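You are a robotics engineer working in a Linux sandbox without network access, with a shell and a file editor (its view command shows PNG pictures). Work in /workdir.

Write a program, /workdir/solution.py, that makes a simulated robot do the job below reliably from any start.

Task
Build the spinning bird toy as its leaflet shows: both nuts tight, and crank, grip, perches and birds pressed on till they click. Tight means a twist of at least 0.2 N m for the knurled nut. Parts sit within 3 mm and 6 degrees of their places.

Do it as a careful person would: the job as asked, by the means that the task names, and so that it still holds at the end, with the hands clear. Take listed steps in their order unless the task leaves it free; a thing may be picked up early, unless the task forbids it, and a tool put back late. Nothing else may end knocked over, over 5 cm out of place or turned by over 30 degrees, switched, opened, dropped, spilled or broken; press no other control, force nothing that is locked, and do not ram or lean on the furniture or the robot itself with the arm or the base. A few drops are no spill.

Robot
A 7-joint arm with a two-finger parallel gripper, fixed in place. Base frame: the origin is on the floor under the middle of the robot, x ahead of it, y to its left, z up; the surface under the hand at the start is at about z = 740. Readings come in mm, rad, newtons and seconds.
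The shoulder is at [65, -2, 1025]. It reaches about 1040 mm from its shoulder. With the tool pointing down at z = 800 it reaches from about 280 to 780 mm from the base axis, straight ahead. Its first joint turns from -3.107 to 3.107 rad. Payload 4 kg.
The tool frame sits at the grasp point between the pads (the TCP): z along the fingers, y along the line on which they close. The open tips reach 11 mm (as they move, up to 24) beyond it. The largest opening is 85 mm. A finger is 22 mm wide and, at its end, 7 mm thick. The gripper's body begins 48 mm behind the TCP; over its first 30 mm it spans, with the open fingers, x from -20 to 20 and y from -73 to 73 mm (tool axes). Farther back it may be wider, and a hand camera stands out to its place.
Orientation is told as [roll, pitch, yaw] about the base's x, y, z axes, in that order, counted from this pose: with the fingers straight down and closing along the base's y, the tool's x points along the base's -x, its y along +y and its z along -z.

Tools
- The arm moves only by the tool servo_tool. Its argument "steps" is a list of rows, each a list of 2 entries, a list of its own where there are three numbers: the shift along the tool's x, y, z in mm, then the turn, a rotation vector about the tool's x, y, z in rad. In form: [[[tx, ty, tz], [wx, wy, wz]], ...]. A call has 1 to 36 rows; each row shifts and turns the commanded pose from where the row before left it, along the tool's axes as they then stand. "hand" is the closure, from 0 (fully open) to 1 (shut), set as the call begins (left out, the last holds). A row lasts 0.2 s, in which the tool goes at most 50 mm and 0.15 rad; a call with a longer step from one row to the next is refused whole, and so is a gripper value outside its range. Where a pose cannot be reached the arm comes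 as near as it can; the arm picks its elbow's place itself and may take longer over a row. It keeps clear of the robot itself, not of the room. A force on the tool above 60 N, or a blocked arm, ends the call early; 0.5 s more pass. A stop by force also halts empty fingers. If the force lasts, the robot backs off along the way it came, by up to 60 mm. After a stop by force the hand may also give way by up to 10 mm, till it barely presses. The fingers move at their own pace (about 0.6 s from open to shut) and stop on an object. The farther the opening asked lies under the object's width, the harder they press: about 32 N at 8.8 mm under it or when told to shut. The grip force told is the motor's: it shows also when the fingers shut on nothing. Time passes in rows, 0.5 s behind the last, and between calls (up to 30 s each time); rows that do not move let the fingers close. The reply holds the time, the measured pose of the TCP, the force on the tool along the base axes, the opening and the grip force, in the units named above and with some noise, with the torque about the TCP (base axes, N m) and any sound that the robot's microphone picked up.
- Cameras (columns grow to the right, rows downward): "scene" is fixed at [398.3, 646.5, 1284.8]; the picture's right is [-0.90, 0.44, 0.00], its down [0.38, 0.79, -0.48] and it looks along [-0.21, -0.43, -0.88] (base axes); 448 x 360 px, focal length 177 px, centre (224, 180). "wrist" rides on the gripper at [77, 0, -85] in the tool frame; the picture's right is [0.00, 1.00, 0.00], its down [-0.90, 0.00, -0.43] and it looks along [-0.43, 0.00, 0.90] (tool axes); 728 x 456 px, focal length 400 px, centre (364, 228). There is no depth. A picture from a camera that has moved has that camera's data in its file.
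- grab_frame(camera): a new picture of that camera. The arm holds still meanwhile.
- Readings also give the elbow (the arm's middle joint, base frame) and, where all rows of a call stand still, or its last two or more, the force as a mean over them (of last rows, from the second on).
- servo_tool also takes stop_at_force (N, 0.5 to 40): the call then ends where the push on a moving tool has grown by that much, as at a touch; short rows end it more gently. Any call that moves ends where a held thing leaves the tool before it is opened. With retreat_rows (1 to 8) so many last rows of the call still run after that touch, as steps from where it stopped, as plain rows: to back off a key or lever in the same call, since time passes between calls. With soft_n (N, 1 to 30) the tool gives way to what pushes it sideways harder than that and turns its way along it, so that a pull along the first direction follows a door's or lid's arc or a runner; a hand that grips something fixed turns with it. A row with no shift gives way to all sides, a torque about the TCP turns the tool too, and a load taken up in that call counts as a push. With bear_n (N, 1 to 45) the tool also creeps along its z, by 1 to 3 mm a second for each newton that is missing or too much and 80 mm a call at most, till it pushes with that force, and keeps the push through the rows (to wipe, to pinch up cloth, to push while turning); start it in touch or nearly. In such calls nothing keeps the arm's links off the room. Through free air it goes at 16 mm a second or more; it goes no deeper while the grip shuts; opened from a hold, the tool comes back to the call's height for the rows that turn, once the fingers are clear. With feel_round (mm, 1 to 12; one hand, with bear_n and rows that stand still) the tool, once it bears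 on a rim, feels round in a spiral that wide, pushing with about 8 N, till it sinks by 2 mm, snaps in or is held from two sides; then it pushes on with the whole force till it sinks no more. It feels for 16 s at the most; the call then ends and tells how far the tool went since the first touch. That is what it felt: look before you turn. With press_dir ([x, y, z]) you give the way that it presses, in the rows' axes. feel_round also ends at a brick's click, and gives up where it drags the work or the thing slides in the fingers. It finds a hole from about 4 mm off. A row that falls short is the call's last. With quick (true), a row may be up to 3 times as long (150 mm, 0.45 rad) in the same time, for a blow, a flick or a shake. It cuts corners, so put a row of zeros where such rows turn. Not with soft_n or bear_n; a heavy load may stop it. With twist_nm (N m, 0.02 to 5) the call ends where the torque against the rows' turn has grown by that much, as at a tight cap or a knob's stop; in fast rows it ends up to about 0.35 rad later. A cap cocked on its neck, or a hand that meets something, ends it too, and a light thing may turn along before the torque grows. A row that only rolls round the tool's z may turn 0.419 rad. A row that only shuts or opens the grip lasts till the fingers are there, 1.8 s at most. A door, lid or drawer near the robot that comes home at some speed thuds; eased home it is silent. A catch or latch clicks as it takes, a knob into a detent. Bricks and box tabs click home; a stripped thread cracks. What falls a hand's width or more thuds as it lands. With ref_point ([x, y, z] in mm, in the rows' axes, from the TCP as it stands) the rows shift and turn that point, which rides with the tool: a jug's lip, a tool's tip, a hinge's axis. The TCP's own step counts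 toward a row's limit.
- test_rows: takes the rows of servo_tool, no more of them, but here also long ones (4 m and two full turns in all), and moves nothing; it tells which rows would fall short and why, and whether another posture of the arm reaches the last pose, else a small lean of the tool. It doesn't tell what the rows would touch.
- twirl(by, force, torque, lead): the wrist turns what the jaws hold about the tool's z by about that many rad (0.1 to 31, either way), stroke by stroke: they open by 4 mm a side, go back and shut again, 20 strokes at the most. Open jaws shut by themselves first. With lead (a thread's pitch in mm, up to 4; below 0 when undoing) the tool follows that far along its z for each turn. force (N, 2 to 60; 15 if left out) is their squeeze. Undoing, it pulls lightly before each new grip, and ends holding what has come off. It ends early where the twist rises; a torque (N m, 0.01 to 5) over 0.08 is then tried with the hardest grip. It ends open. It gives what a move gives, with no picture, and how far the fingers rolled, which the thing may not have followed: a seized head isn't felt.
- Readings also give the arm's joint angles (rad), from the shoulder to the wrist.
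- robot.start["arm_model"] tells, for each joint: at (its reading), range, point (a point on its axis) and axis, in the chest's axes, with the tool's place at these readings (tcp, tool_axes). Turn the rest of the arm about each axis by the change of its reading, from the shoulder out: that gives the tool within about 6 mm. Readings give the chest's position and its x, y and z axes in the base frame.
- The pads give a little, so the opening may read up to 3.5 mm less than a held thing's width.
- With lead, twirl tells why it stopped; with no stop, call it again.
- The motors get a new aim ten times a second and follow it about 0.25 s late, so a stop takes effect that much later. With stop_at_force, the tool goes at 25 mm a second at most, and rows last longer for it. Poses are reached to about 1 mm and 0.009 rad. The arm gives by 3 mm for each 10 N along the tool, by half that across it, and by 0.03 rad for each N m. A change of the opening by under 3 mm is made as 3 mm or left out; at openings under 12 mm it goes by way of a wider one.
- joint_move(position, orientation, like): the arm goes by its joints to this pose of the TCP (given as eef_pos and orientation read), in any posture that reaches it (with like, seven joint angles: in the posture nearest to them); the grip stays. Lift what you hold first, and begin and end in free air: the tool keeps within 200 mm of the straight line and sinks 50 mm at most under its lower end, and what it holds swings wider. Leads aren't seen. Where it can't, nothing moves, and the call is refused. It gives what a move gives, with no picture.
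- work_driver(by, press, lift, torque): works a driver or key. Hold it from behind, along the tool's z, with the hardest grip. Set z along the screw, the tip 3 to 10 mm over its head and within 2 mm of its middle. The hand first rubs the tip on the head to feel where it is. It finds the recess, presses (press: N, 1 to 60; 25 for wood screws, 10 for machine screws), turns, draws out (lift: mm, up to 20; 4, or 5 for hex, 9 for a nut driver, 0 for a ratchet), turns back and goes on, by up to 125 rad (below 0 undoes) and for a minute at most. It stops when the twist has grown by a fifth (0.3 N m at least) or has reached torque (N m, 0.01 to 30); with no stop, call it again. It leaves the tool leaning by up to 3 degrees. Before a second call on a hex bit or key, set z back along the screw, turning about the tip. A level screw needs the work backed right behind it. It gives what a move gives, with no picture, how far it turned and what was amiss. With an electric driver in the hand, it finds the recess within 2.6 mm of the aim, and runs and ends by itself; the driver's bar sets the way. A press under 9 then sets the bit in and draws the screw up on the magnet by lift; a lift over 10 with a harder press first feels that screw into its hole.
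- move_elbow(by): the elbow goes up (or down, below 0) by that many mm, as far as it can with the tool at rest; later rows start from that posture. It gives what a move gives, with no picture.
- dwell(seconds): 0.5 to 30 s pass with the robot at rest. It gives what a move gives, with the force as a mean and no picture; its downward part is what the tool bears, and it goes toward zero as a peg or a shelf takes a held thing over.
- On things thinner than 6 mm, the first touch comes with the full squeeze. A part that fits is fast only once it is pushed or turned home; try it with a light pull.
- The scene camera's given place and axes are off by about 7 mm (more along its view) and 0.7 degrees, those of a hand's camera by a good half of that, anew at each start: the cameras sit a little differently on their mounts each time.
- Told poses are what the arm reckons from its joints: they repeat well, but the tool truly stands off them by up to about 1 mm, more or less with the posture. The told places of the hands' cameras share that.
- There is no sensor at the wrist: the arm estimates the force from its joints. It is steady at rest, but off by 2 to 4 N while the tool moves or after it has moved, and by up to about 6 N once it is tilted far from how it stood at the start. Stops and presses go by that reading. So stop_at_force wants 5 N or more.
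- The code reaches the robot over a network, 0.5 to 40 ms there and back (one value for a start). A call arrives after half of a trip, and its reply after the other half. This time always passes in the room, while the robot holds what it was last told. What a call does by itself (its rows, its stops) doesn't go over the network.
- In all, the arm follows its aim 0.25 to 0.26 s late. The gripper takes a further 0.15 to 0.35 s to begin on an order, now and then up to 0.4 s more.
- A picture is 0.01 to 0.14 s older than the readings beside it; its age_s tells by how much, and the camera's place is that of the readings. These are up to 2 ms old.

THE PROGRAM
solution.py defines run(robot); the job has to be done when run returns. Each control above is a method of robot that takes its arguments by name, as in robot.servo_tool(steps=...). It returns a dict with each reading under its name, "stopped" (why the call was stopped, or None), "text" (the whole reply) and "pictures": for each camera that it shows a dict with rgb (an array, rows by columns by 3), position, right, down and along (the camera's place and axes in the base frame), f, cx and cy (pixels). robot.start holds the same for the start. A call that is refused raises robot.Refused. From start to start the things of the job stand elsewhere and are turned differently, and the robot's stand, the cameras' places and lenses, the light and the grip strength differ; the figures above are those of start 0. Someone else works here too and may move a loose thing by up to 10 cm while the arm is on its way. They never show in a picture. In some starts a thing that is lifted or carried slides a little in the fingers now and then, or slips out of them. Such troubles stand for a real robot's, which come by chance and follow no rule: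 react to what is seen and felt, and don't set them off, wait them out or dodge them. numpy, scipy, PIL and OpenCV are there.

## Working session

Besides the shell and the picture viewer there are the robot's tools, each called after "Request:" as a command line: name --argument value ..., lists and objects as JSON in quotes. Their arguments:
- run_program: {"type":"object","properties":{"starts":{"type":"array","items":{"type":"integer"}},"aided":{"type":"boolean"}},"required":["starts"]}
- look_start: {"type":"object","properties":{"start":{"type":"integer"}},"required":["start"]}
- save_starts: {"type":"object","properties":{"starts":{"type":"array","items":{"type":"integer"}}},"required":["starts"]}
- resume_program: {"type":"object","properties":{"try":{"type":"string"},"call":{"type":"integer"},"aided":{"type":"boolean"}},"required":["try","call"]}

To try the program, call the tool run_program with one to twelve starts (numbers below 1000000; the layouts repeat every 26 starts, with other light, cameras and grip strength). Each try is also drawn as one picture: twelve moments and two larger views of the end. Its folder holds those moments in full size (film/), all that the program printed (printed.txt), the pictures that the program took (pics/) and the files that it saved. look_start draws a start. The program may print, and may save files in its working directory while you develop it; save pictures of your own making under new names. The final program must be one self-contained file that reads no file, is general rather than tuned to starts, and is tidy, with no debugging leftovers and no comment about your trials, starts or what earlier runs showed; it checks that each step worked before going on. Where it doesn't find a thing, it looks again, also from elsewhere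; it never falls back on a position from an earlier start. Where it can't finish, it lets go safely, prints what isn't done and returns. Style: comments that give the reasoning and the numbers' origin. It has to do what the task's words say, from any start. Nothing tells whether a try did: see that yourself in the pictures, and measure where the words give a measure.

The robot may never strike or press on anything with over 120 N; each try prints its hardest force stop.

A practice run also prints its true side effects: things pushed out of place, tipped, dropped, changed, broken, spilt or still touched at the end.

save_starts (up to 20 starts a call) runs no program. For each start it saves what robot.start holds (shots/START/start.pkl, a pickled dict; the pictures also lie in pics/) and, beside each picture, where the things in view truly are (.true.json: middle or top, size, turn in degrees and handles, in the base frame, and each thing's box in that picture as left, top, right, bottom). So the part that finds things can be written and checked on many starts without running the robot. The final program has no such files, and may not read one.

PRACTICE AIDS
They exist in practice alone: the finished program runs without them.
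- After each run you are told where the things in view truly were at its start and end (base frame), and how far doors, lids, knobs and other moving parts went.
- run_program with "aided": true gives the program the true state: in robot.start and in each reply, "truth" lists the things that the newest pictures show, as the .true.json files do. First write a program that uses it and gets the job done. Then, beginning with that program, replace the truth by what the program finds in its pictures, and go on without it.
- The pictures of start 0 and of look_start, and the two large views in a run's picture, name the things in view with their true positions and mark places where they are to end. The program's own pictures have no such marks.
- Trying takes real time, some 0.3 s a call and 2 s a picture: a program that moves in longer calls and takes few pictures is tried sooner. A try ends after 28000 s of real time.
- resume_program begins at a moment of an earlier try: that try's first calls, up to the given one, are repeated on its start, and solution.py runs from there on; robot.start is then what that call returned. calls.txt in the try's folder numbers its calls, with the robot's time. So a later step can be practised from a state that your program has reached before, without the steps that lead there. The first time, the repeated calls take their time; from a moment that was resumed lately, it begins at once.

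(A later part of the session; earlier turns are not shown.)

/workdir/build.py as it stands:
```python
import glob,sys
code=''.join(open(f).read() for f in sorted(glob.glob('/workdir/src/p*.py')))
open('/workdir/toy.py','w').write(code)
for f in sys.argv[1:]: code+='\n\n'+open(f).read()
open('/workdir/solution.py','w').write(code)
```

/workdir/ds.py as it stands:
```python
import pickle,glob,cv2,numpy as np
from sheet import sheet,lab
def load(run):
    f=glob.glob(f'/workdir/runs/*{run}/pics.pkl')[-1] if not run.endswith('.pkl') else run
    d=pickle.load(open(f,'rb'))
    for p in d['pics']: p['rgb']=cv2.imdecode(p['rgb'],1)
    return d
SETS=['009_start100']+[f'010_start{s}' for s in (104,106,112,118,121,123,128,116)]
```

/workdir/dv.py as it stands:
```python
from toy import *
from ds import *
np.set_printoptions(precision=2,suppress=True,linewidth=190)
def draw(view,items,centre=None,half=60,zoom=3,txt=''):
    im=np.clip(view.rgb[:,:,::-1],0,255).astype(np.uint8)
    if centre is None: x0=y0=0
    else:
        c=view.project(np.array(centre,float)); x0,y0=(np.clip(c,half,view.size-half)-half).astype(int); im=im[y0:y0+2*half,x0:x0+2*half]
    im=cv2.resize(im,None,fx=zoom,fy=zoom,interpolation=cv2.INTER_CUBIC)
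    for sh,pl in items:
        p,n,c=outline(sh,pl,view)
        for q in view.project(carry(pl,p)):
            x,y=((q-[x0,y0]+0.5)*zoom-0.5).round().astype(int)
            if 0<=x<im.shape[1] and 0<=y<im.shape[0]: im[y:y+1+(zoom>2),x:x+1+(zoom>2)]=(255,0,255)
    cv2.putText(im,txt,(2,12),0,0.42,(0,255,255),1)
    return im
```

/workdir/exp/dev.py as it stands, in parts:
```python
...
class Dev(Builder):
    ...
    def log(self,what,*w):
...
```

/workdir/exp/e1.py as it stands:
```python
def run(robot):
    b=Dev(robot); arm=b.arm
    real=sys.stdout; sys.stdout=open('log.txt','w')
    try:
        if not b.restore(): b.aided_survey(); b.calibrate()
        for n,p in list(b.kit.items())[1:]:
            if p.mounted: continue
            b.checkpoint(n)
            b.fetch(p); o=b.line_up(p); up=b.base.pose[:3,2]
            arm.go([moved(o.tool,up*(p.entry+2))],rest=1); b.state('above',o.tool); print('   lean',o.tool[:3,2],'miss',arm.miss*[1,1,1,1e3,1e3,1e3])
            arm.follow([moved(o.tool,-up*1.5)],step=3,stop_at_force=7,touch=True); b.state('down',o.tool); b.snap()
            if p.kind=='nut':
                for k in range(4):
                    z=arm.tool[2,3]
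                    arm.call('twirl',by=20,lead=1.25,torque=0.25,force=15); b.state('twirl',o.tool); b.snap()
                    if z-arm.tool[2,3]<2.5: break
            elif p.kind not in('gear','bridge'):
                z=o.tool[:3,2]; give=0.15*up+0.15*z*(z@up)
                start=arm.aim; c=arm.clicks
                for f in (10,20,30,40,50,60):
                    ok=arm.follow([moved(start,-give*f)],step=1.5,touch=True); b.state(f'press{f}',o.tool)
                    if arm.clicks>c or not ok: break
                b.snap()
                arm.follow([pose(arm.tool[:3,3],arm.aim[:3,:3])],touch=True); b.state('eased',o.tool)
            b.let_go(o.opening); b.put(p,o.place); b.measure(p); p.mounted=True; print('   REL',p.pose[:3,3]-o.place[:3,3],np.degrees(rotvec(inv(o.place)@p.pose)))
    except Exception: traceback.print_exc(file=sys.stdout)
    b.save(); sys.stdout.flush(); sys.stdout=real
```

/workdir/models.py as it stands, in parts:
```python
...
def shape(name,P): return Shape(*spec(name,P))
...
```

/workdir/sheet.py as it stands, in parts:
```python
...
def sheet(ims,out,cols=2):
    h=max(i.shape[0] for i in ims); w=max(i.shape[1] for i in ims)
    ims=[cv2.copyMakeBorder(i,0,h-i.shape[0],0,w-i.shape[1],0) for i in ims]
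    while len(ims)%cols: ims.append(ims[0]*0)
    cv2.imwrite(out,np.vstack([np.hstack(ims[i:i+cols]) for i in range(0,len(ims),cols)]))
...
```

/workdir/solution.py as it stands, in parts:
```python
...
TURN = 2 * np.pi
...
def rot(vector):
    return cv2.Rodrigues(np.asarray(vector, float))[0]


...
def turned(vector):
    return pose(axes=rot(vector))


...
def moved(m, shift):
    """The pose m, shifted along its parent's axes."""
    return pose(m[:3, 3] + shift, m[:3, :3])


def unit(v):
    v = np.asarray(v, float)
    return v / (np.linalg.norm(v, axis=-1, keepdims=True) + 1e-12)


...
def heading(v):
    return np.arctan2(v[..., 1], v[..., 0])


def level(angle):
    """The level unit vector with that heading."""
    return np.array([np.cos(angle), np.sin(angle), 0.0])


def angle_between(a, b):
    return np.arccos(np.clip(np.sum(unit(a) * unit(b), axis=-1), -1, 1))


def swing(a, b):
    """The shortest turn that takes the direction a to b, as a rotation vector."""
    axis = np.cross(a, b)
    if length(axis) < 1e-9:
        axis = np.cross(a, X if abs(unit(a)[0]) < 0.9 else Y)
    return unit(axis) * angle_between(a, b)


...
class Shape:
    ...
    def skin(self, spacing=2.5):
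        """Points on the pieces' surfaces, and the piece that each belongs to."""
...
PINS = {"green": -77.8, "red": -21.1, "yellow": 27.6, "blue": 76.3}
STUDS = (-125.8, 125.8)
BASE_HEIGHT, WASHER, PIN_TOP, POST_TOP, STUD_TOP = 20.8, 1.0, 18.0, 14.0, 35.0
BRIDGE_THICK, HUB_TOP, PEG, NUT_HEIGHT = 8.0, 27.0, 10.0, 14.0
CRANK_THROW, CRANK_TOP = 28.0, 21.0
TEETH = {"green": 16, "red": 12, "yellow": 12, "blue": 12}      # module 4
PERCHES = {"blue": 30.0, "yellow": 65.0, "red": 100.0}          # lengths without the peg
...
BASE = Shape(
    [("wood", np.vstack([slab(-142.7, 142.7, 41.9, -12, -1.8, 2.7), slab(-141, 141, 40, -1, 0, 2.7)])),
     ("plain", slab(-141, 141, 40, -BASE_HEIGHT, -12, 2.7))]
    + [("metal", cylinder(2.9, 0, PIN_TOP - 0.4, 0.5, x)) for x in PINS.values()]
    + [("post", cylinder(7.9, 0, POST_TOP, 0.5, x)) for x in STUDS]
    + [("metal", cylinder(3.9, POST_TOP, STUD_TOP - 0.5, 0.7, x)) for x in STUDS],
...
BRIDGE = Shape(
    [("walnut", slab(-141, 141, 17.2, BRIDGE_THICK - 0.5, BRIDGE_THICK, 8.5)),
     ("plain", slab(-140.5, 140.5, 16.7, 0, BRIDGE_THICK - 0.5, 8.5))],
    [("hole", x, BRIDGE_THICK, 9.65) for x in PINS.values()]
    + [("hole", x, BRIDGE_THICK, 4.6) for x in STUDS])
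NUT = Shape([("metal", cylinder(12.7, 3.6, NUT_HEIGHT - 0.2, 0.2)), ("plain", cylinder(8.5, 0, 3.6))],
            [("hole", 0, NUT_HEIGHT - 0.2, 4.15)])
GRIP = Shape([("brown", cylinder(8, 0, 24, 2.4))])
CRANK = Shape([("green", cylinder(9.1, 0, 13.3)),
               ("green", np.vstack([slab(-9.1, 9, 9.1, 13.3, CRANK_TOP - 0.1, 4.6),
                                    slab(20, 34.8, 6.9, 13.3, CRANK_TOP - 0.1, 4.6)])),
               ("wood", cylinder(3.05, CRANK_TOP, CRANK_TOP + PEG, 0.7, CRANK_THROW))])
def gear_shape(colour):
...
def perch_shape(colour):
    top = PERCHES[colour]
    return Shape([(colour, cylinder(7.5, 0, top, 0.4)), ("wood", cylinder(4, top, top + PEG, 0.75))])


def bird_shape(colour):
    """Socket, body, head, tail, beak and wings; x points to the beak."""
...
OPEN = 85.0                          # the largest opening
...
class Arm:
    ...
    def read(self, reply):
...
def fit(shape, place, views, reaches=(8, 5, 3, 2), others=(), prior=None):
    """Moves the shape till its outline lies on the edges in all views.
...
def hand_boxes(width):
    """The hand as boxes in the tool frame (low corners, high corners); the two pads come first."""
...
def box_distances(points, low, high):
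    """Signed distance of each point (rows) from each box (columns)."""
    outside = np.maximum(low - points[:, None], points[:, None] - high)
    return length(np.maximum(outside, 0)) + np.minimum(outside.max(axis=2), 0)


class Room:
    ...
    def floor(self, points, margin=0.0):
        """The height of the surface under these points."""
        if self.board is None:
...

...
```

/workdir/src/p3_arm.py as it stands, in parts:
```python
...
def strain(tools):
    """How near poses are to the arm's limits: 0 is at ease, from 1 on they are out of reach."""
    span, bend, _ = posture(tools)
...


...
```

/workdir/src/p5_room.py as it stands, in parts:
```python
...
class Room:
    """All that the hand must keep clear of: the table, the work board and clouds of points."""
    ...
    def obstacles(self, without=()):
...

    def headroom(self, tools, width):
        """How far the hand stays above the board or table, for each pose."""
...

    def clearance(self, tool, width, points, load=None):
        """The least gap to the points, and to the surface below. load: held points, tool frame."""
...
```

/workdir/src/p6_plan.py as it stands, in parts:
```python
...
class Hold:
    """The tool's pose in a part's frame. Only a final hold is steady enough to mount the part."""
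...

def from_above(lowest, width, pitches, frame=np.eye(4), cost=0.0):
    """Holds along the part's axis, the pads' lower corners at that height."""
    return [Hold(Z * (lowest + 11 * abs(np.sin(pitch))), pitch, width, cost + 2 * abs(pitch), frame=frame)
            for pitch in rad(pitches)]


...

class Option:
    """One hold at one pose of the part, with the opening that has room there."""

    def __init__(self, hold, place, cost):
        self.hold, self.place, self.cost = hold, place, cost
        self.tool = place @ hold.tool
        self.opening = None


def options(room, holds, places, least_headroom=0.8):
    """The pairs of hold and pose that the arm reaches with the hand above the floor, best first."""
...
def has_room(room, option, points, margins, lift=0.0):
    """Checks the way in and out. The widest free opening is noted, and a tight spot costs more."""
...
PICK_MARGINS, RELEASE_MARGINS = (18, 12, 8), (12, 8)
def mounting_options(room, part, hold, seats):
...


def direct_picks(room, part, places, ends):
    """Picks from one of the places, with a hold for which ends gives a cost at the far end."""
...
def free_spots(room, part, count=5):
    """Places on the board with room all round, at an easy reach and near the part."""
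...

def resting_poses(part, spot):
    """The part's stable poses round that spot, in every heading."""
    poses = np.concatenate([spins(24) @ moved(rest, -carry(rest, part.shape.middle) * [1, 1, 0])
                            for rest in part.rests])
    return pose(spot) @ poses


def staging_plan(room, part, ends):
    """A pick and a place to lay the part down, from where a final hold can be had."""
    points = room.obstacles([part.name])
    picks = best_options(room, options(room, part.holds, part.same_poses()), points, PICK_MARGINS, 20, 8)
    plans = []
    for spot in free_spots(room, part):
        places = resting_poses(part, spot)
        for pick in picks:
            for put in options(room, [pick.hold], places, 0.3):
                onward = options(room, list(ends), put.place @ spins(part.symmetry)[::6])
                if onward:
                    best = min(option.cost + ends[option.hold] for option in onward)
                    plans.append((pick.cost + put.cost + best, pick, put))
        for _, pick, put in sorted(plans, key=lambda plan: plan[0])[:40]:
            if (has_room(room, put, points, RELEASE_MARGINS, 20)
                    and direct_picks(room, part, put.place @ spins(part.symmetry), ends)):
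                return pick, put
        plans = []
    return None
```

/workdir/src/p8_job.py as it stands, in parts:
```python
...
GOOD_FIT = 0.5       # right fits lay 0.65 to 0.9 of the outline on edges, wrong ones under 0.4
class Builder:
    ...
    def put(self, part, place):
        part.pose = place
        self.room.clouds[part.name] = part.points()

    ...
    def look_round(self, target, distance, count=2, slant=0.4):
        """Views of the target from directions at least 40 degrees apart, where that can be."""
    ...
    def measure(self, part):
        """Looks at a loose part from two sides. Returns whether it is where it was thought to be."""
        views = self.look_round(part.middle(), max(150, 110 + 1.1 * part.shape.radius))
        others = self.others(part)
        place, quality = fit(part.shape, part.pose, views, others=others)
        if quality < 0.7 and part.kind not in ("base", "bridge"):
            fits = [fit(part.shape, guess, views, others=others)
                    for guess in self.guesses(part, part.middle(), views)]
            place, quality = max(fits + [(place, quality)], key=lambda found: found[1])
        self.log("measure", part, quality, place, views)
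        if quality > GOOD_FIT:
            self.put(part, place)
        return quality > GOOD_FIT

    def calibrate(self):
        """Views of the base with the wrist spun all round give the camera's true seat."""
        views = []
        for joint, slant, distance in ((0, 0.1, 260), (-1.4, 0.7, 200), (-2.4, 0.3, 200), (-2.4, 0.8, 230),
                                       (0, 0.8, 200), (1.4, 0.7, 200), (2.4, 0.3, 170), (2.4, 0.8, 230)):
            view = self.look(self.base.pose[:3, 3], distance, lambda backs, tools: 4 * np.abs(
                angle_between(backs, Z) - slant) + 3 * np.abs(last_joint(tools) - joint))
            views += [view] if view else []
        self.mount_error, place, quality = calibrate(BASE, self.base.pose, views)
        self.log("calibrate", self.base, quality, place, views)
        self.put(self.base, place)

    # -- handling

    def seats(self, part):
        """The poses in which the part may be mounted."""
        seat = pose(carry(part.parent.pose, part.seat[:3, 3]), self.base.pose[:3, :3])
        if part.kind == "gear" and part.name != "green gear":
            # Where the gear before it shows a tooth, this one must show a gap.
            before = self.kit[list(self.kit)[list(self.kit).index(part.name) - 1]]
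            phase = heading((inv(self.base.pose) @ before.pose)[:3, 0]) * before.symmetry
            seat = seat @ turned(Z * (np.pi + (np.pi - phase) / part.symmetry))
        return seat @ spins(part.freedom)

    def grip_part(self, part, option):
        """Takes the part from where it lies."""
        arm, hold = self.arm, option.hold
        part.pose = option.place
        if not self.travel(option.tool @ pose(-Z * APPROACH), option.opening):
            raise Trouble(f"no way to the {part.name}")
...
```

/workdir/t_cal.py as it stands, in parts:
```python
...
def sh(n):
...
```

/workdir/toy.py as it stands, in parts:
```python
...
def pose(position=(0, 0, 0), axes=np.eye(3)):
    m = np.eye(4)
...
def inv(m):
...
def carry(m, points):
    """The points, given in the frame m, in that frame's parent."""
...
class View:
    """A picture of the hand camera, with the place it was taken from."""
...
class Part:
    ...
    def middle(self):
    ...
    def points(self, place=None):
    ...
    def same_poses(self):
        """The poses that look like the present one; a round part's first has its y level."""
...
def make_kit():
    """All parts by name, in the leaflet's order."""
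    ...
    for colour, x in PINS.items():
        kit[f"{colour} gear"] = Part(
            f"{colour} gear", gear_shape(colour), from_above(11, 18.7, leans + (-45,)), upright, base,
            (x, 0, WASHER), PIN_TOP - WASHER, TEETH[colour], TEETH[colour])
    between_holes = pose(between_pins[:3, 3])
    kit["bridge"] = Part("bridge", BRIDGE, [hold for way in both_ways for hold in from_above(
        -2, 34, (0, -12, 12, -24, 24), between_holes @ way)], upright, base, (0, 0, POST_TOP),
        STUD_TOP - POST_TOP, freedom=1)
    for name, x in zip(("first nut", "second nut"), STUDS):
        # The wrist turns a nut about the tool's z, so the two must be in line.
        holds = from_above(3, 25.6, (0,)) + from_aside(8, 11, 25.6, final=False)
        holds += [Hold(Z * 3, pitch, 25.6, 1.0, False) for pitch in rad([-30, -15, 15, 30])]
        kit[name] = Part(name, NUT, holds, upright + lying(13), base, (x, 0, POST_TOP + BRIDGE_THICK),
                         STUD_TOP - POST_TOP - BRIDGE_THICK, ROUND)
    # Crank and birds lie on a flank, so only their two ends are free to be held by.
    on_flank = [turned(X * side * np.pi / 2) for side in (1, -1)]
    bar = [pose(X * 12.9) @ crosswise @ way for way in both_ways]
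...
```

```bash
cd /workdir; cat > t3.py <<'E'
from dv import *
import glob
for run,name in (('013_start104','first nut'),('013_start118','second nut')):
    c=pickle.load(open(f'runs/{run}/cp_{name.replace(" ","_")}.pkl','rb')); kit=make_kit(); room=Room(); room.board,room.clouds=c['room']
    d=load(run); p=kit[name]; p.pose=d['pics'][-1]['fits'][0][1]; print(p.pose[:3,2],carry(inv(room.board),p.middle()),p.points()[:,2].min())
    for h in p.holds:
        T=p.same_poses()@h.tool; s=np.maximum(strain(T),strain(T@pose(-Z*35))); hr=np.minimum(room.headroom(T,h.width),room.headroom(T,h.width+8))
        k=np.argmax(hr); print(h.final,np.degrees(np.arctan2(-h.tool[0,2],-h.tool[2,2])).round(),'best headroom',hr[k].round(1),k,s[k].round(2),T[k,:3,2],'reachable best',hr[s<0.92].max().round(1) if (s<0.92).any() else None)
E
python3 t3.py | awk 'NR<=20 || NR==21 || NR==22'
```

```text
[-0.61  0.39  0.69] [-439.84  -39.8    -0.53] 738.2430833097577
True -0.0 best headroom -1.2 12 0.0 [ 0.61 -0.39 -0.69] reachable best -1.2
False -135.0 best headroom -98.7 12 0.12 [-0.84  0.54 -0.02] reachable best -98.7
False -120.0 best headroom -74.9 12 0.0 [-0.81  0.52 -0.28] reachable best -74.9
False -105.0 best headroom -44.6 12 0.0 [-0.72  0.46 -0.52] reachable best -44.6
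False -90.0 best headroom -11.9 12 0.0 [-0.58  0.38 -0.72] reachable best -11.9
False -75.0 best headroom -5.7 11 0.0 [-0.25  0.46 -0.85] reachable best -5.7
False -60.0 best headroom -2.4 11 0.0 [-0.06  0.31 -0.95] reachable best -2.4
False -45.0 best headroom -5.0 13 0.0 [-0.07 -0.17 -0.98] reachable best -5.0
False 45.0 best headroom -5.0 1 0.0 [-0.07 -0.17 -0.98] reachable best -5.0
False 60.0 best headroom -2.4 23 0.0 [-0.06  0.31 -0.95] reachable best -2.4
False 75.0 best headroom -5.7 23 0.0 [-0.25  0.46 -0.85] reachable best -5.7
False 90.0 best headroom -5.3 0 0.0 [-0.58  0.38 -0.72] reachable best -5.3
False 105.0 best headroom -10.7 0 0.0 [-0.72  0.46 -0.52] reachable best -10.7
False 120.0 best headroom -38.6 0 0.0 [-0.81  0.52 -0.28] reachable best -38.6
False 135.0 best headroom -62.6 0 0.12 [-0.84  0.54 -0.02] reachable best -62.6
False -30.0 best headroom 0.1 13 0.0 [ 0.17 -0.27 -0.95] reachable best 0.1
False -15.0 best headroom 1.1 12 0.0 [ 0.44 -0.28 -0.86] reachable best 1.1
False 15.0 best headroom 1.1 0 0.0 [ 0.44 -0.28 -0.86] reachable best 1.1
False 30.0 best headroom 0.1 1 0.0 [ 0.17 -0.27 -0.95] reachable best 0.1
[-0.52  0.56  0.65] [-439.06   73.55    1.  ] 739.2363493527805
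True -0.0 best headroom 0.1 12 3.85 [ 0.52 -0.56 -0.65] reachable best None
```

```bash
cd /workdir; cat > t3.py <<'E'
from dv import *
d=load('013_start118'); ims=[]
for i in (57,59,60,49):
    p=d['pics'][i]; v=View(p,p['width'],p['m']); v.rgb=(p['rgb']/255.)**0.6*255; v.blocked=lambda r,*a:np.zeros(len(r),bool)
    ims.append(draw(v,[(v.fingers,v.tool)],carry(v.tool,[0,p['width']/2+8,0]),90,4,str(p['width'])))
sheet(ims,'v/s.png',2)
E
python3 t3.py
```

```text
(no output)
```

View /workdir/v/s.png

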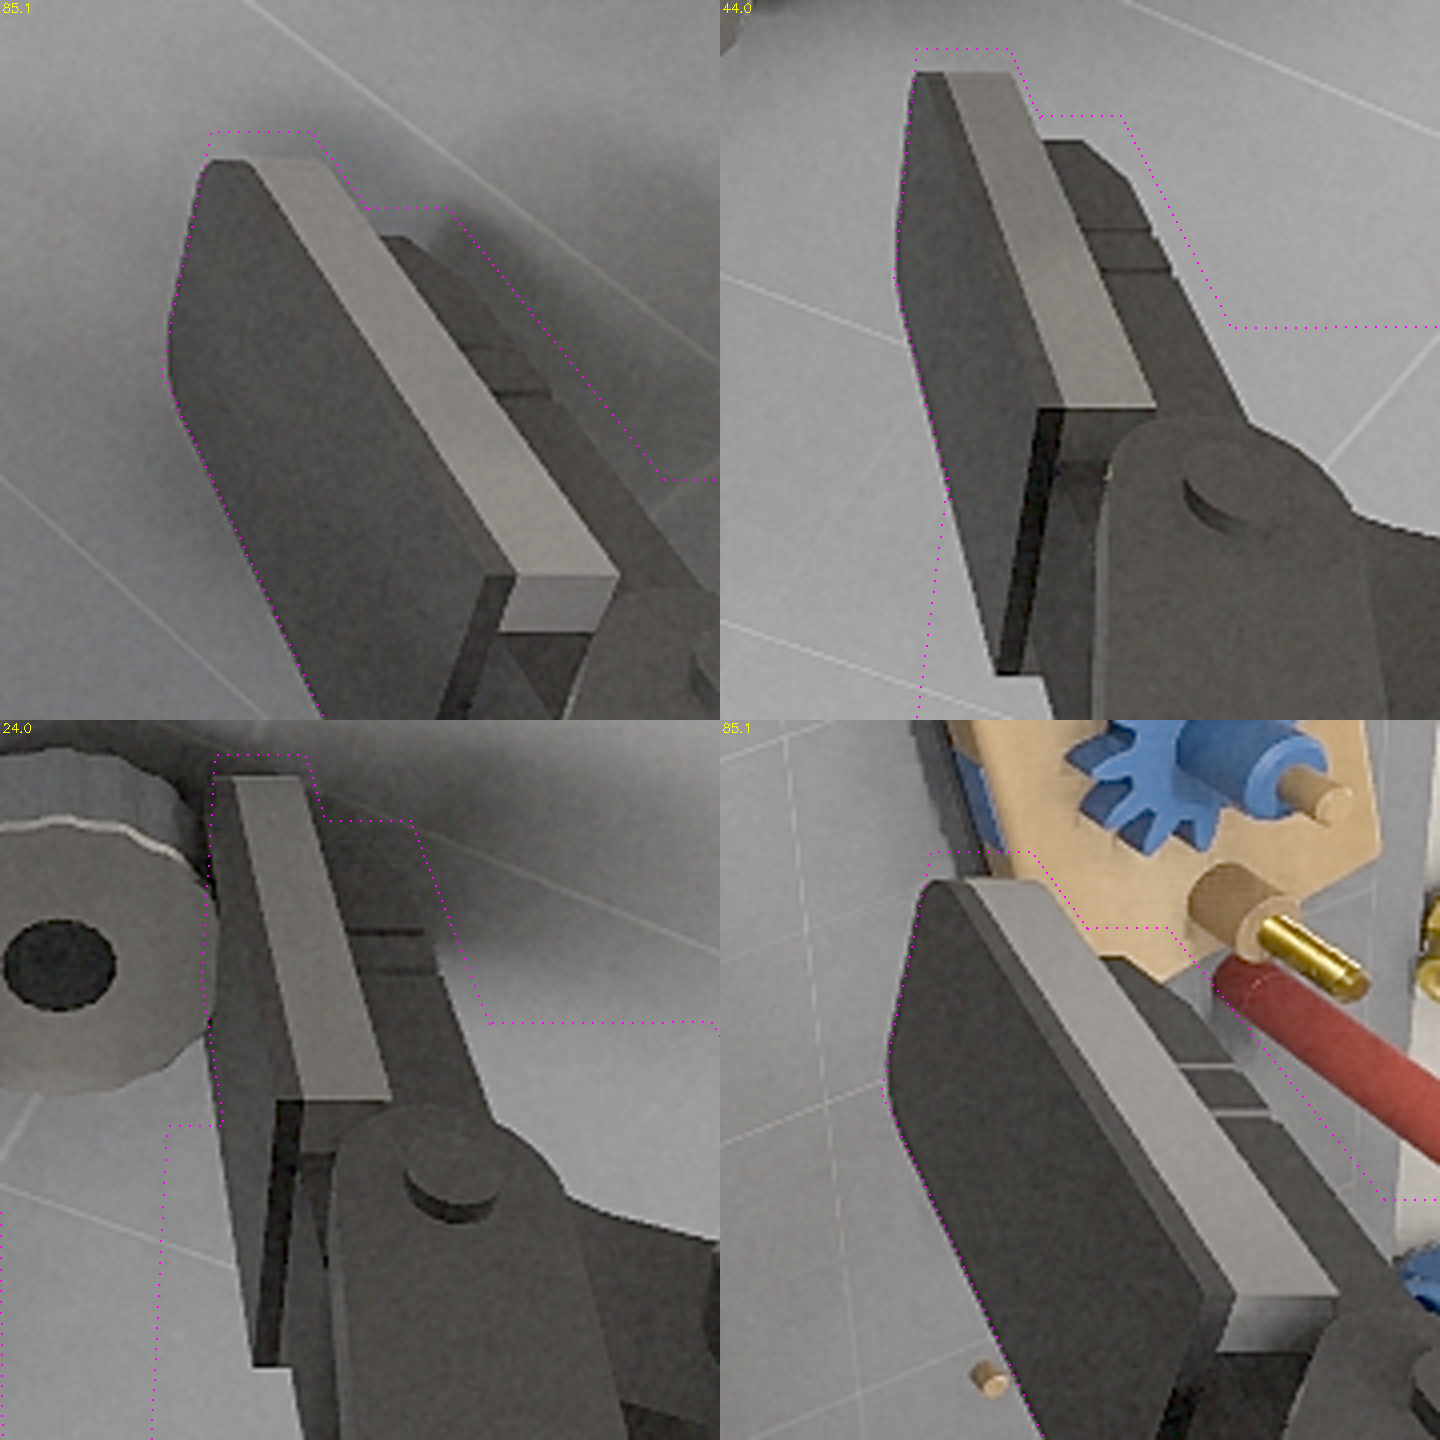

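```bash
cd /workdir; cat > t3.py <<'E'
from t_cal import *
for k in ('bird','green crank','grip','blue perch'):
    print(k)
    for it in INST:
        if k in it['name']: S=sh(it['name']); print('  ',it['pose'][2,:3],it['truth']['tilt'],round(carry(it['pose'],S.corners)[:,2].min(),1),end='')
    print()
E
python3 t3.py | cut -c1-1000
```

```text
bird
   [-0.01  1.    0.05] 87 749.2   [-0.    1.    0.05] 87 749.1   [-0.01  1.    0.06] 87 749.2   [-0.01  1.    0.05] 87 748.9   [0.   1.   0.05] 87 748.6   [0.02 1.   0.05] 87 748.0   [ 0.01  0.87 -0.49] 120 739.6   [0.   1.   0.06] 87 749.3   [-0.01  1.    0.05] 87 750.6   [-0.11  0.83  0.54] 57 739.5   [-0.    1.    0.05] 87 749.2   [-0.01  1.    0.05] 87 749.5   [0.01 1.   0.05] 87 749.0   [-0.32  0.88 -0.34] 110 739.0   [-0.    1.    0.06] 87 749.1   [ 0.01  0.83 -0.55] 124 739.5   [0.6  0.62 0.51] 60 739.4   [-0.02  1.    0.06] 87 748.9   [0.   1.   0.04] 87 749.1   [-0.    1.    0.05] 87 749.3   [0.   1.   0.07] 87 749.2   [-0.    1.    0.05] 87 749.8   [0.01 1.   0.05] 87 749.4   [-0.23  0.97  0.07] 87 739.5   [-0.01  1.    0.08] 86 748.8   [-0.    1.    0.05] 87 749.5
green crank
   [-0.41  0.89  0.21] 78 740.2   [-0.05  1.   -0.01] 90 749.0   [0.5  0.86 0.12] 83 739.6   [-0.05  1.    0.01] 90 749.3   [ 0.01  0.83 -0.55] 124 739.6   [-0.05  1.    0.  ] 90 749.2   [-0.06  1.    0.  ] 90 749.4   [-0.05  1.   -0.  ] 90 749.6   [-0.06  1.   -0.01] 90 749.5
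grip
   [ 0.97 -0.22  0.01] 90 749.9   [ 0.96 -0.26  0.1 ] 90 748.2   [-0.78  0.62  0.09] 90 749.0   [-0.89  0.46 -0.  ] 90 750.0   [ 0.51  0.86 -0.02] 90 749.6   [-0.98  0.21 -0.02] 90 749.4   [-0.38  0.92 -0.01] 90 750.0   [0.28 0.94 0.19] 90 737.8   [-0.88 -0.48  0.  ] 90 740.5
blue perch
   [ 0.99  0.17 -0.  ] 90 749.6   [ 1.   -0.05 -0.  ] 90 748.8   [-0.97  0.23  0.  ] 90 749.9   [0.89 0.45 0.01] 90 749.5   [0.95 0.3  0.  ] 90 749.3   [-0.99 -0.17  0.  ] 90 749.8   [-0.43  0.9   0.  ] 90 749.3   [-1.   -0.05 -0.  ] 90 749.9   [ 0.25  0.97 -0.  ] 90 749.4
```

```bash
cd /workdir; python3 - <<'E'
s=open('/workdir/src/p6_plan.py').read()
a=s.index('def from_above'); b=s.index('class Option')
s=s[:a]+'''def from_above(lowest, width, pitches=(0, -15, 15, -30, 30), frames=(np.eye(4),), cost=0.0):
    """Holds along the part's axis, the pads' lower corners at that height."""
    return [Hold(Z * (lowest + 11 * abs(np.sin(pitch))), pitch, width, cost + 2 * abs(pitch), True, frame)
            for pitch in rad(pitches) for frame in frames]


def from_aside(height, bite, width, frames=(np.eye(4),), cost=0.4, final=True):
    """Holds across the part's axis at that height, a pad's corner passing the axis by the bite.

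    A lying part is stood up by one of these: at a pitch of 45 degrees the hand leans as much
    one way at the table as it leans the other way at the toy.
    """
    holds = []
    for pitch in rad([side * angle for side in (-1, 1) for angle in range(45, 136, 15)]):
        side, sin, cos = np.sign(pitch), abs(np.sin(pitch)), np.cos(pitch) + 1e-9
        across = np.array([side * abs(cos), 0, -sin * np.sign(cos)])      # along the pad's end
        chord = bite * cos / sin + min(bite / abs(cos), 22) * across[2]
        tips = np.array([-side * bite, 0, height - chord / 2]) + 11 * across
        # With a negative pitch the camera is below at the toy, where it sees socket and peg.
        holds += [Hold(tips, pitch, width, cost + (pitch > 0) * final, final and abs(pitch) < 1.1, frame)
                  for frame in frames]
    return holds


def spins(count):
    return np.array([turned(Z * TURN * k / count) for k in range(count)])


ROUND = 24           # a round part is tried in this many turns about its axis


class Part:
    """A part of the kit: where it is, where it goes, and how it may be held and laid down.

    rests: the directions in its frame that point up when it lies on a floor;
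    entry: how far above its seat it first meets its pin;
    symmetry: turns about z after which it looks the same; freedom: turns it may be mounted in.
    """

    def __init__(self, name, shape, holds, rests, parent=None, seat=(0, 0, 0), entry=PEG,
                 symmetry=1, freedom=ROUND):
        self.name, self.shape, self.rests = name, shape, unit(rests)
        self.parent, self.seat, self.entry = parent, np.array(seat, float), entry
        self.symmetry, self.freedom = symmetry, freedom
        self.kind = name.split()[-1]
        self.holds = [hold for hold in holds if self.is_clear_of(hold)]
        self.pose, self.mounted = None, False

    def is_clear_of(self, hold):
        """Whether the hand touches the part with the pads' faces alone."""
        local = carry(inv(hold.tool), self.shape.skin()[0])
        return box_distances(local, *hand_boxes(hold.width + 2.5)).min() > 0

    def middle(self):
        return carry(self.pose, self.shape.middle)

    def same_poses(self):
        """The poses that look like the present one; a round part's first has its y level."""
        place = self.pose
        if self.symmetry == ROUND and abs(place[2, 2]) < 0.99:
            place = place @ turned(Z * heading(place[2, :2]))
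        return place @ spins(self.symmetry)

    def resting_poses(self, spot):
        """Its stable poses round that spot of a floor, in every heading."""
        poses = []
        for up in self.rests:
            axes = rot(swing(up, Z))
            origin = -(axes @ self.shape.middle) * [1, 1, 0] - Z * (self.shape.corners @ up).min()
            poses.append(pose(spot) @ spins(ROUND) @ pose(origin, axes))
        return np.concatenate(poses)


def make_kit():
    """All parts by name, in the leaflet's order."""
    crosswise, lengthwise = turned(Z * np.pi / 2), turned(X * np.pi / 2)

    def both_ways(frame):
        return frame @ spins(2)

    def by_ends(size, bite, x=0.0):
        """Holds by top and bottom, for a lying part whose sides are out of reach."""
        frame = pose([x, 0, size / 2]) @ lengthwise
        return from_aside(0, bite, size, [frame], 0.8, False)

    def by_ends_on_flank(size, bite, x):
        return [hold for frame in both_ways(crosswise) for hold in
                from_aside(0, bite, size, [pose([x, 0, size / 2]) @ frame @ lengthwise], 0.8, False)]

    # The base is lifted by its two middle pins, between which its weight lies.
    middle = pose(X * (PINS["red"] + PINS["yellow"]) / 2)
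    span = PINS["yellow"] - PINS["red"] + 6
    base = Part("base", BASE, from_above(3, span, frames=both_ways(middle @ crosswise)), [Z])
    kit = [base]
    for colour, x in PINS.items():
        kit.append(Part(f"{colour} gear", gear_shape(colour), from_above(11, 18.7), [Z], base,
                        (x, 0, WASHER), PIN_TOP - WASHER, TEETH[colour], TEETH[colour]))
    gears = dict(zip(PINS, kit[1:]))
    kit.append(Part("bridge", BRIDGE, from_above(-2, 34, (0, -12, 12, -24, 24), both_ways(middle)), [Z],
                    base, (0, 0, POST_TOP), STUD_TOP - POST_TOP, freedom=1))
    # The wrist turns a nut about the tool's z, so only holds in line with it are final.
    holds = from_above(3, 25.6, [0]) + from_above(6, 25.6, [0], cost=0.5)
    for pitch in rad(np.r_[-135:0:15, 15:136:15]):
        holds += [Hold(Z * 8.8 + rot(Y * pitch) @ [aside, 0, -depth], pitch, 25.6,
                       1.5 + abs(aside) / 20 - depth / 5, False) for depth in (5, 1.5) for aside in (0, -7, 7)]
    for name, x in zip(("first nut", "second nut"), STUDS):
        kit.append(Part(name, NUT, holds, [Z, X, -X], base, (x, 0, POST_TOP + BRIDGE_THICK),
                        STUD_TOP - POST_TOP - BRIDGE_THICK, ROUND))
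    # Crank and birds lie on a flank, so they are held by their two ends.
    ends = both_ways(pose(X * 12.9) @ crosswise)
    holds = from_aside(17, 6.5, 44, ends) + from_above(8, 44, frames=ends) + by_ends_on_flank(21, 6.5, 0)
    crank = Part("crank", CRANK, holds, [(-0.05, 1, 0), (-0.05, -1, 0)], gears["green"], Z * HUB_TOP)
    holds = from_aside(13, 6.5, 16) + from_aside(13, 4, 16, cost=2) + from_above(8, 16) + by_ends(24, 6.5)
    kit += [crank, Part("grip", GRIP, holds, [X, -X], crank, (CRANK_THROW, 0, CRANK_TOP), symmetry=ROUND)]
    for colour, top in PERCHES.items():
        height = max(top - 14, top * 0.65)
        holds = from_aside(height, 6, 15) + from_aside(height, 4, 15, cost=2) + from_above(top - 20, 15)
        holds += by_ends(top + PEG, 6) if top + PEG < OPEN - 8 else []
        kit.append(Part(f"{colour} perch", perch_shape(colour), holds, [X, -X], gears[colour],
                        Z * HUB_TOP, symmetry=ROUND))
    ends = both_ways(pose(X * -4) @ crosswise)
    holds = from_aside(26.5, 7.5, 46, ends) + from_aside(26.5, 5, 46, ends, 2) + by_ends_on_flank(26, 6.5, -4)
    for (colour, top), perch in zip(PERCHES.items(), kit[-3:]):
        kit.append(Part(f"{colour} bird", bird_shape(colour), holds, [(0, 1, 0.05), (0, -1, 0.05)],
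                        perch, Z * top))
    return {part.name: part for part in kit}


'''+s[b:]
a=s.index('def resting_poses(part, spot)'); b=s.index('def staging_plan')
s=s[:a]+s[b:]
s=s.replace("places = resting_poses(part, spot)","places = part.resting_poses(spot)")
open('/workdir/src/p6_plan.py','w').write(s)
s=open('/workdir/src/p8_job.py').read()
s=s.replace("part.points()","carry(place, part.shape.skin()[0])").replace("part.seat[:3, 3]","part.seat")
s=s.replace('''        self.log("measure", part, quality, place, views)
        if quality > GOOD_FIT:
            self.put(part, place)
        return quality > GOOD_FIT
''','''        self.log("measure", part, quality, place, views)
        if quality > GOOD_FIT:
            self.put(part, self.settled(part, place))
        return quality > GOOD_FIT

    def settled(self, part, place):
        """The pose, set right by the knowledge that a loose part rests on what is under it."""
        if part.kind == "base":
            return place
        up = place[2, :3]
        rests = [Z, -Z, *part.rests] + [unit(up * [1, 1, 0])] * (part.symmetry == ROUND)
        rest = min(rests, key=lambda rest: angle_between(rest, up))
        # Outlines give the tilt to 2 degrees; that of the short, dark grip only to 10.
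        if angle_between(rest, up) < rad(14 if part.kind == "grip" else 3.5):
            middle = pose(part.shape.middle)
            place = place @ middle @ turned(swing(rest, up)) @ inv(middle)
        points = carry(place, part.shape.skin()[0])
        sunk = (self.room.floor(points, -3) - points[:, 2]).max()
        return moved(place, Z * sunk) if -1.5 < sunk < 3 else place

    def inspect(self, part, seat):
        """Looks at a part that has been put on. Returns its height above its seat, or None."""
        views = self.look_round(carry(seat, part.shape.middle), max(150, 110 + 0.9 * part.shape.radius),
                                slant=0.75)
        others = self.others(part)
        fits = [fit(part.shape, moved(seat, Z * up), views, (6, 4, 2), others,
                    (seat, seat, [0.5, 0.5, 5, 0.005, 0.005, 1])) for up in (0, 4, 8)]
        place, quality = max(fits, key=lambda found: found[1])
        self.log("inspect", part, quality, place, views)
        if quality < 0.4:
            return None
        self.put(part, place)
        return (inv(seat) @ place)[2, 3]
''')
open('/workdir/src/p8_job.py','w').write(s)
s=open('/workdir/exp/e1.py').read()
s=s.replace("b.measure(p); p.mounted","b.inspect(p,o.place); p.mounted").replace("if z-arm.tool[2,3]<2.5: break","if 'mean force' in arm.reply['text']: print(arm.reply['text'].splitlines()[-3:])\n                    if z-arm.tool[2,3]<0.8: break").replace("range(4)","range(5)").replace("by=20","by=31")
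open('/workdir/exp/e1.py','w').write(s)
E
python3 build.py exp/dev.py exp/e1.py; cat > t3.py <<'E'
from dv import *
import time
t=time.time(); k=make_kit(); print(time.time()-t,{n:(len(p.holds),sum(h.final for h in p.holds)) for n,p in k.items()})
import solution
for run,name in (('013_start104','first nut'),('013_start118','second nut')):
    c=pickle.load(open(f'runs/{run}/cp_{name.replace(" ","_")}.pkl','rb')); b=Builder.__new__(Builder); kit=b.kit=make_kit(); b.base=kit['base']; room=b.room=Room(); room.board,room.clouds=c['room']
    for n,(pl,m) in c['parts'].items(): kit[n].pose=pl
    d=load(run); p=kit[name]; b.put(p,b.settled(p,d['pics'][-1]['fits'][0][1])); t=time.time()
    ends={h:1 for h in p.holds if h.final and mounting_options(room,p,h,b.seats(p))}
    print(len(ends),[(o.cost,o.tool[:3,2]) for o in direct_picks(room,p,p.same_poses(),ends)]); pl=staging_plan(room,p,ends); print(pl and [(o.cost,o.tool[:3,2],o.place[:3,2:].T) for o in pl],time.time()-t)
E
python3 t3.py; grep -n -B1 -A1 " 173.8\| 188.1" runs/013_start1*/calls.txt | cut -c1-120 | head
```

```text
1.8185687065124512 {'base': (10, 10), 'green gear': (5, 5), 'red gear': (5, 5), 'yellow gear': (5, 5), 'blue gear': (5, 5), 'bridge': (10, 10), 'first nut': (110, 2), 'second nut': (110, 2), 'crank': (66, np.int64(18)), 'grip': (47, np.int64(13)), 'blue perch': (47, np.int64(13)), 'yellow perch': (47, np.int64(13)), 'red perch': (33, np.int64(13)), 'blue bird': (24, 0), 'yellow bird': (24, 0), 'red bird': (24, 0)}
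2 [(np.float64(1.9534111523991085), array([ 0.61, -0.39, -0.69]))]
[(np.float64(0.6282729430116769), array([ 0.44, -0.28, -0.86]), array([[ -0.61,   0.39,   0.69],
       [203.02, 479.17, 746.45]])), (np.float64(0.5512140689355398), array([ 0.13,  0.22, -0.97]), array([[ -0. ,  -0. ,   1. ],
       [269.3, 467.7, 750. ]]))] 1.5387217998504639
2 []
None 1.7857322692871094
runs/013_start104/calls.txt-186-186 173.0 s grab_frame
runs/013_start104/calls.txt:187:187 173.8 s servo_tool
runs/013_start104/calls.txt-188-188 173.9 s test_rows
--
runs/013_start118/calls.txt-168-168 172.2 s servo_tool
runs/013_start118/calls.txt:169:169 173.8 s servo_tool
runs/013_start118/calls.txt:170:170 173.8 s grab_frame
runs/013_start118/calls.txt-171-171 175.0 s servo_tool
--
runs/013_start118/calls.txt-186-186 187.4 s grab_frame
```

```bash
cd /workdir; python3 - <<'E'
s=open('/workdir/src/p6_plan.py').read()
s=s.replace('''        local = carry(inv(hold.tool), self.shape.skin()[0])
''','''        points, owners = self.shape.skin()
        solid = np.array([colour != "orange" for colour, _ in self.shape.pieces])[owners]
        local = carry(inv(hold.tool), points[solid])
''')
open('/workdir/src/p6_plan.py','w').write(s)
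E
python3 build.py exp/dev.py exp/e1.py; cat >> t3.py <<'E'
pts=room.obstacles([p.name]); O=options(room,p.holds,p.same_poses()); print(len(O),p.pose[:3,2:].T)
for o in O[:6]: print(round(o.cost,2),o.tool[:3,2],has_room(room,o,pts,PICK_MARGINS,20),room.clearance(o.tool,34,pts),room.clearance(o.tool@pose(-Z*35),34,pts))
print(free_spots(room,p))
E
python3 t3.py | cut -c1-700
```

```text
1.8170413970947266 {'base': (10, 10), 'green gear': (5, 5), 'red gear': (5, 5), 'yellow gear': (5, 5), 'blue gear': (5, 5), 'bridge': (10, 10), 'first nut': (110, 2), 'second nut': (110, 2), 'crank': (66, np.int64(18)), 'grip': (47, np.int64(13)), 'blue perch': (47, np.int64(13)), 'yellow perch': (47, np.int64(13)), 'red perch': (33, np.int64(13)), 'blue bird': (80, np.int64(16)), 'yellow bird': (80, np.int64(16)), 'red bird': (80, np.int64(16))}
2 [(np.float64(1.9534111523991085), array([ 0.61, -0.39, -0.69]))]
[(np.float64(0.6282729430116769), array([ 0.44, -0.28, -0.86]), array([[ -0.61,   0.39,   0.69],
       [203.02, 479.17, 746.45]])), (np.float64(0.5512140689355398), array([ 0.13,  0.22, -0.97]), array([[ -0. ,  -0. ,   1. ],
       [269.3, 467.7, 750. ]]))] 1.5189855098724365
2 []
None 1.776402235031128
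74 [[ -0.52   0.56   0.65]
 [284.92 655.4  747.31]]
0.55 [ 0.2   0.05 -0.98] True (60.0, np.float64(2.8507796019426905)) (60.0, np.float64(37.087847112313966))
0.6 [-0.12  0.13 -0.98] True (60.0, np.float64(6.802457091053952)) (60.0, np.float64(31.242244192752764))
0.63 [-0.29  0.31 -0.9 ] True (60.0, np.float64(4.410370216517663)) (60.0, np.float64(26.062377067593957))
0.65 [-0.44  0.47 -0.76] True (60.0, np.float64(2.6032852948201253)) (60.0, np.float64(19.310479935787498))
0.67 [-0.56  0.6  -0.57] True (60.0, np.float64(1.4823222801245493)) (60.0, np.float64(11.44668342882801))
0.75 [-0.44  0.47 -0.76] True (60.0, np.float64(2.6032852948201253)) (60.0, np.float64(19.310479935787498))
[array([180.08, 484.07, 750.  ]), array([250.25, 467.47, 750.  ]), array([305.8 , 437.23, 750.  ]), array([361.35, 406.99, 750.  ]), array([223.96, 524.99, 750.  ])]
```

```bash
cd /workdir && ls && wc -l src/*.py exp/*.py
```

```text
P.pkl
__pycache__
ba.py
ba2.py
ba3.py
build.py
cal.pkl
dev0.py
ds.py
dv.py
exp
inst.pkl
kin_test.py
log.txt
models.py
mont.py
pics
pv.py
runs
sheet.py
shots
solution.py
src
start0
t1.py
t2.py
t3.py
t_cal.py
t_init.py
t_ov.py
tab.py
toy.py
v
   87 src/p1_geom.py
  139 src/p2_parts.py
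  169 src/p3_arm.py
  290 src/p4_vision.py
  167 src/p5_room.py
  253 src/p6_plan.py
  248 src/p8_job.py
   63 exp/dev.py
   28 exp/e1.py
   68 exp/survey.py
 1512 total
```

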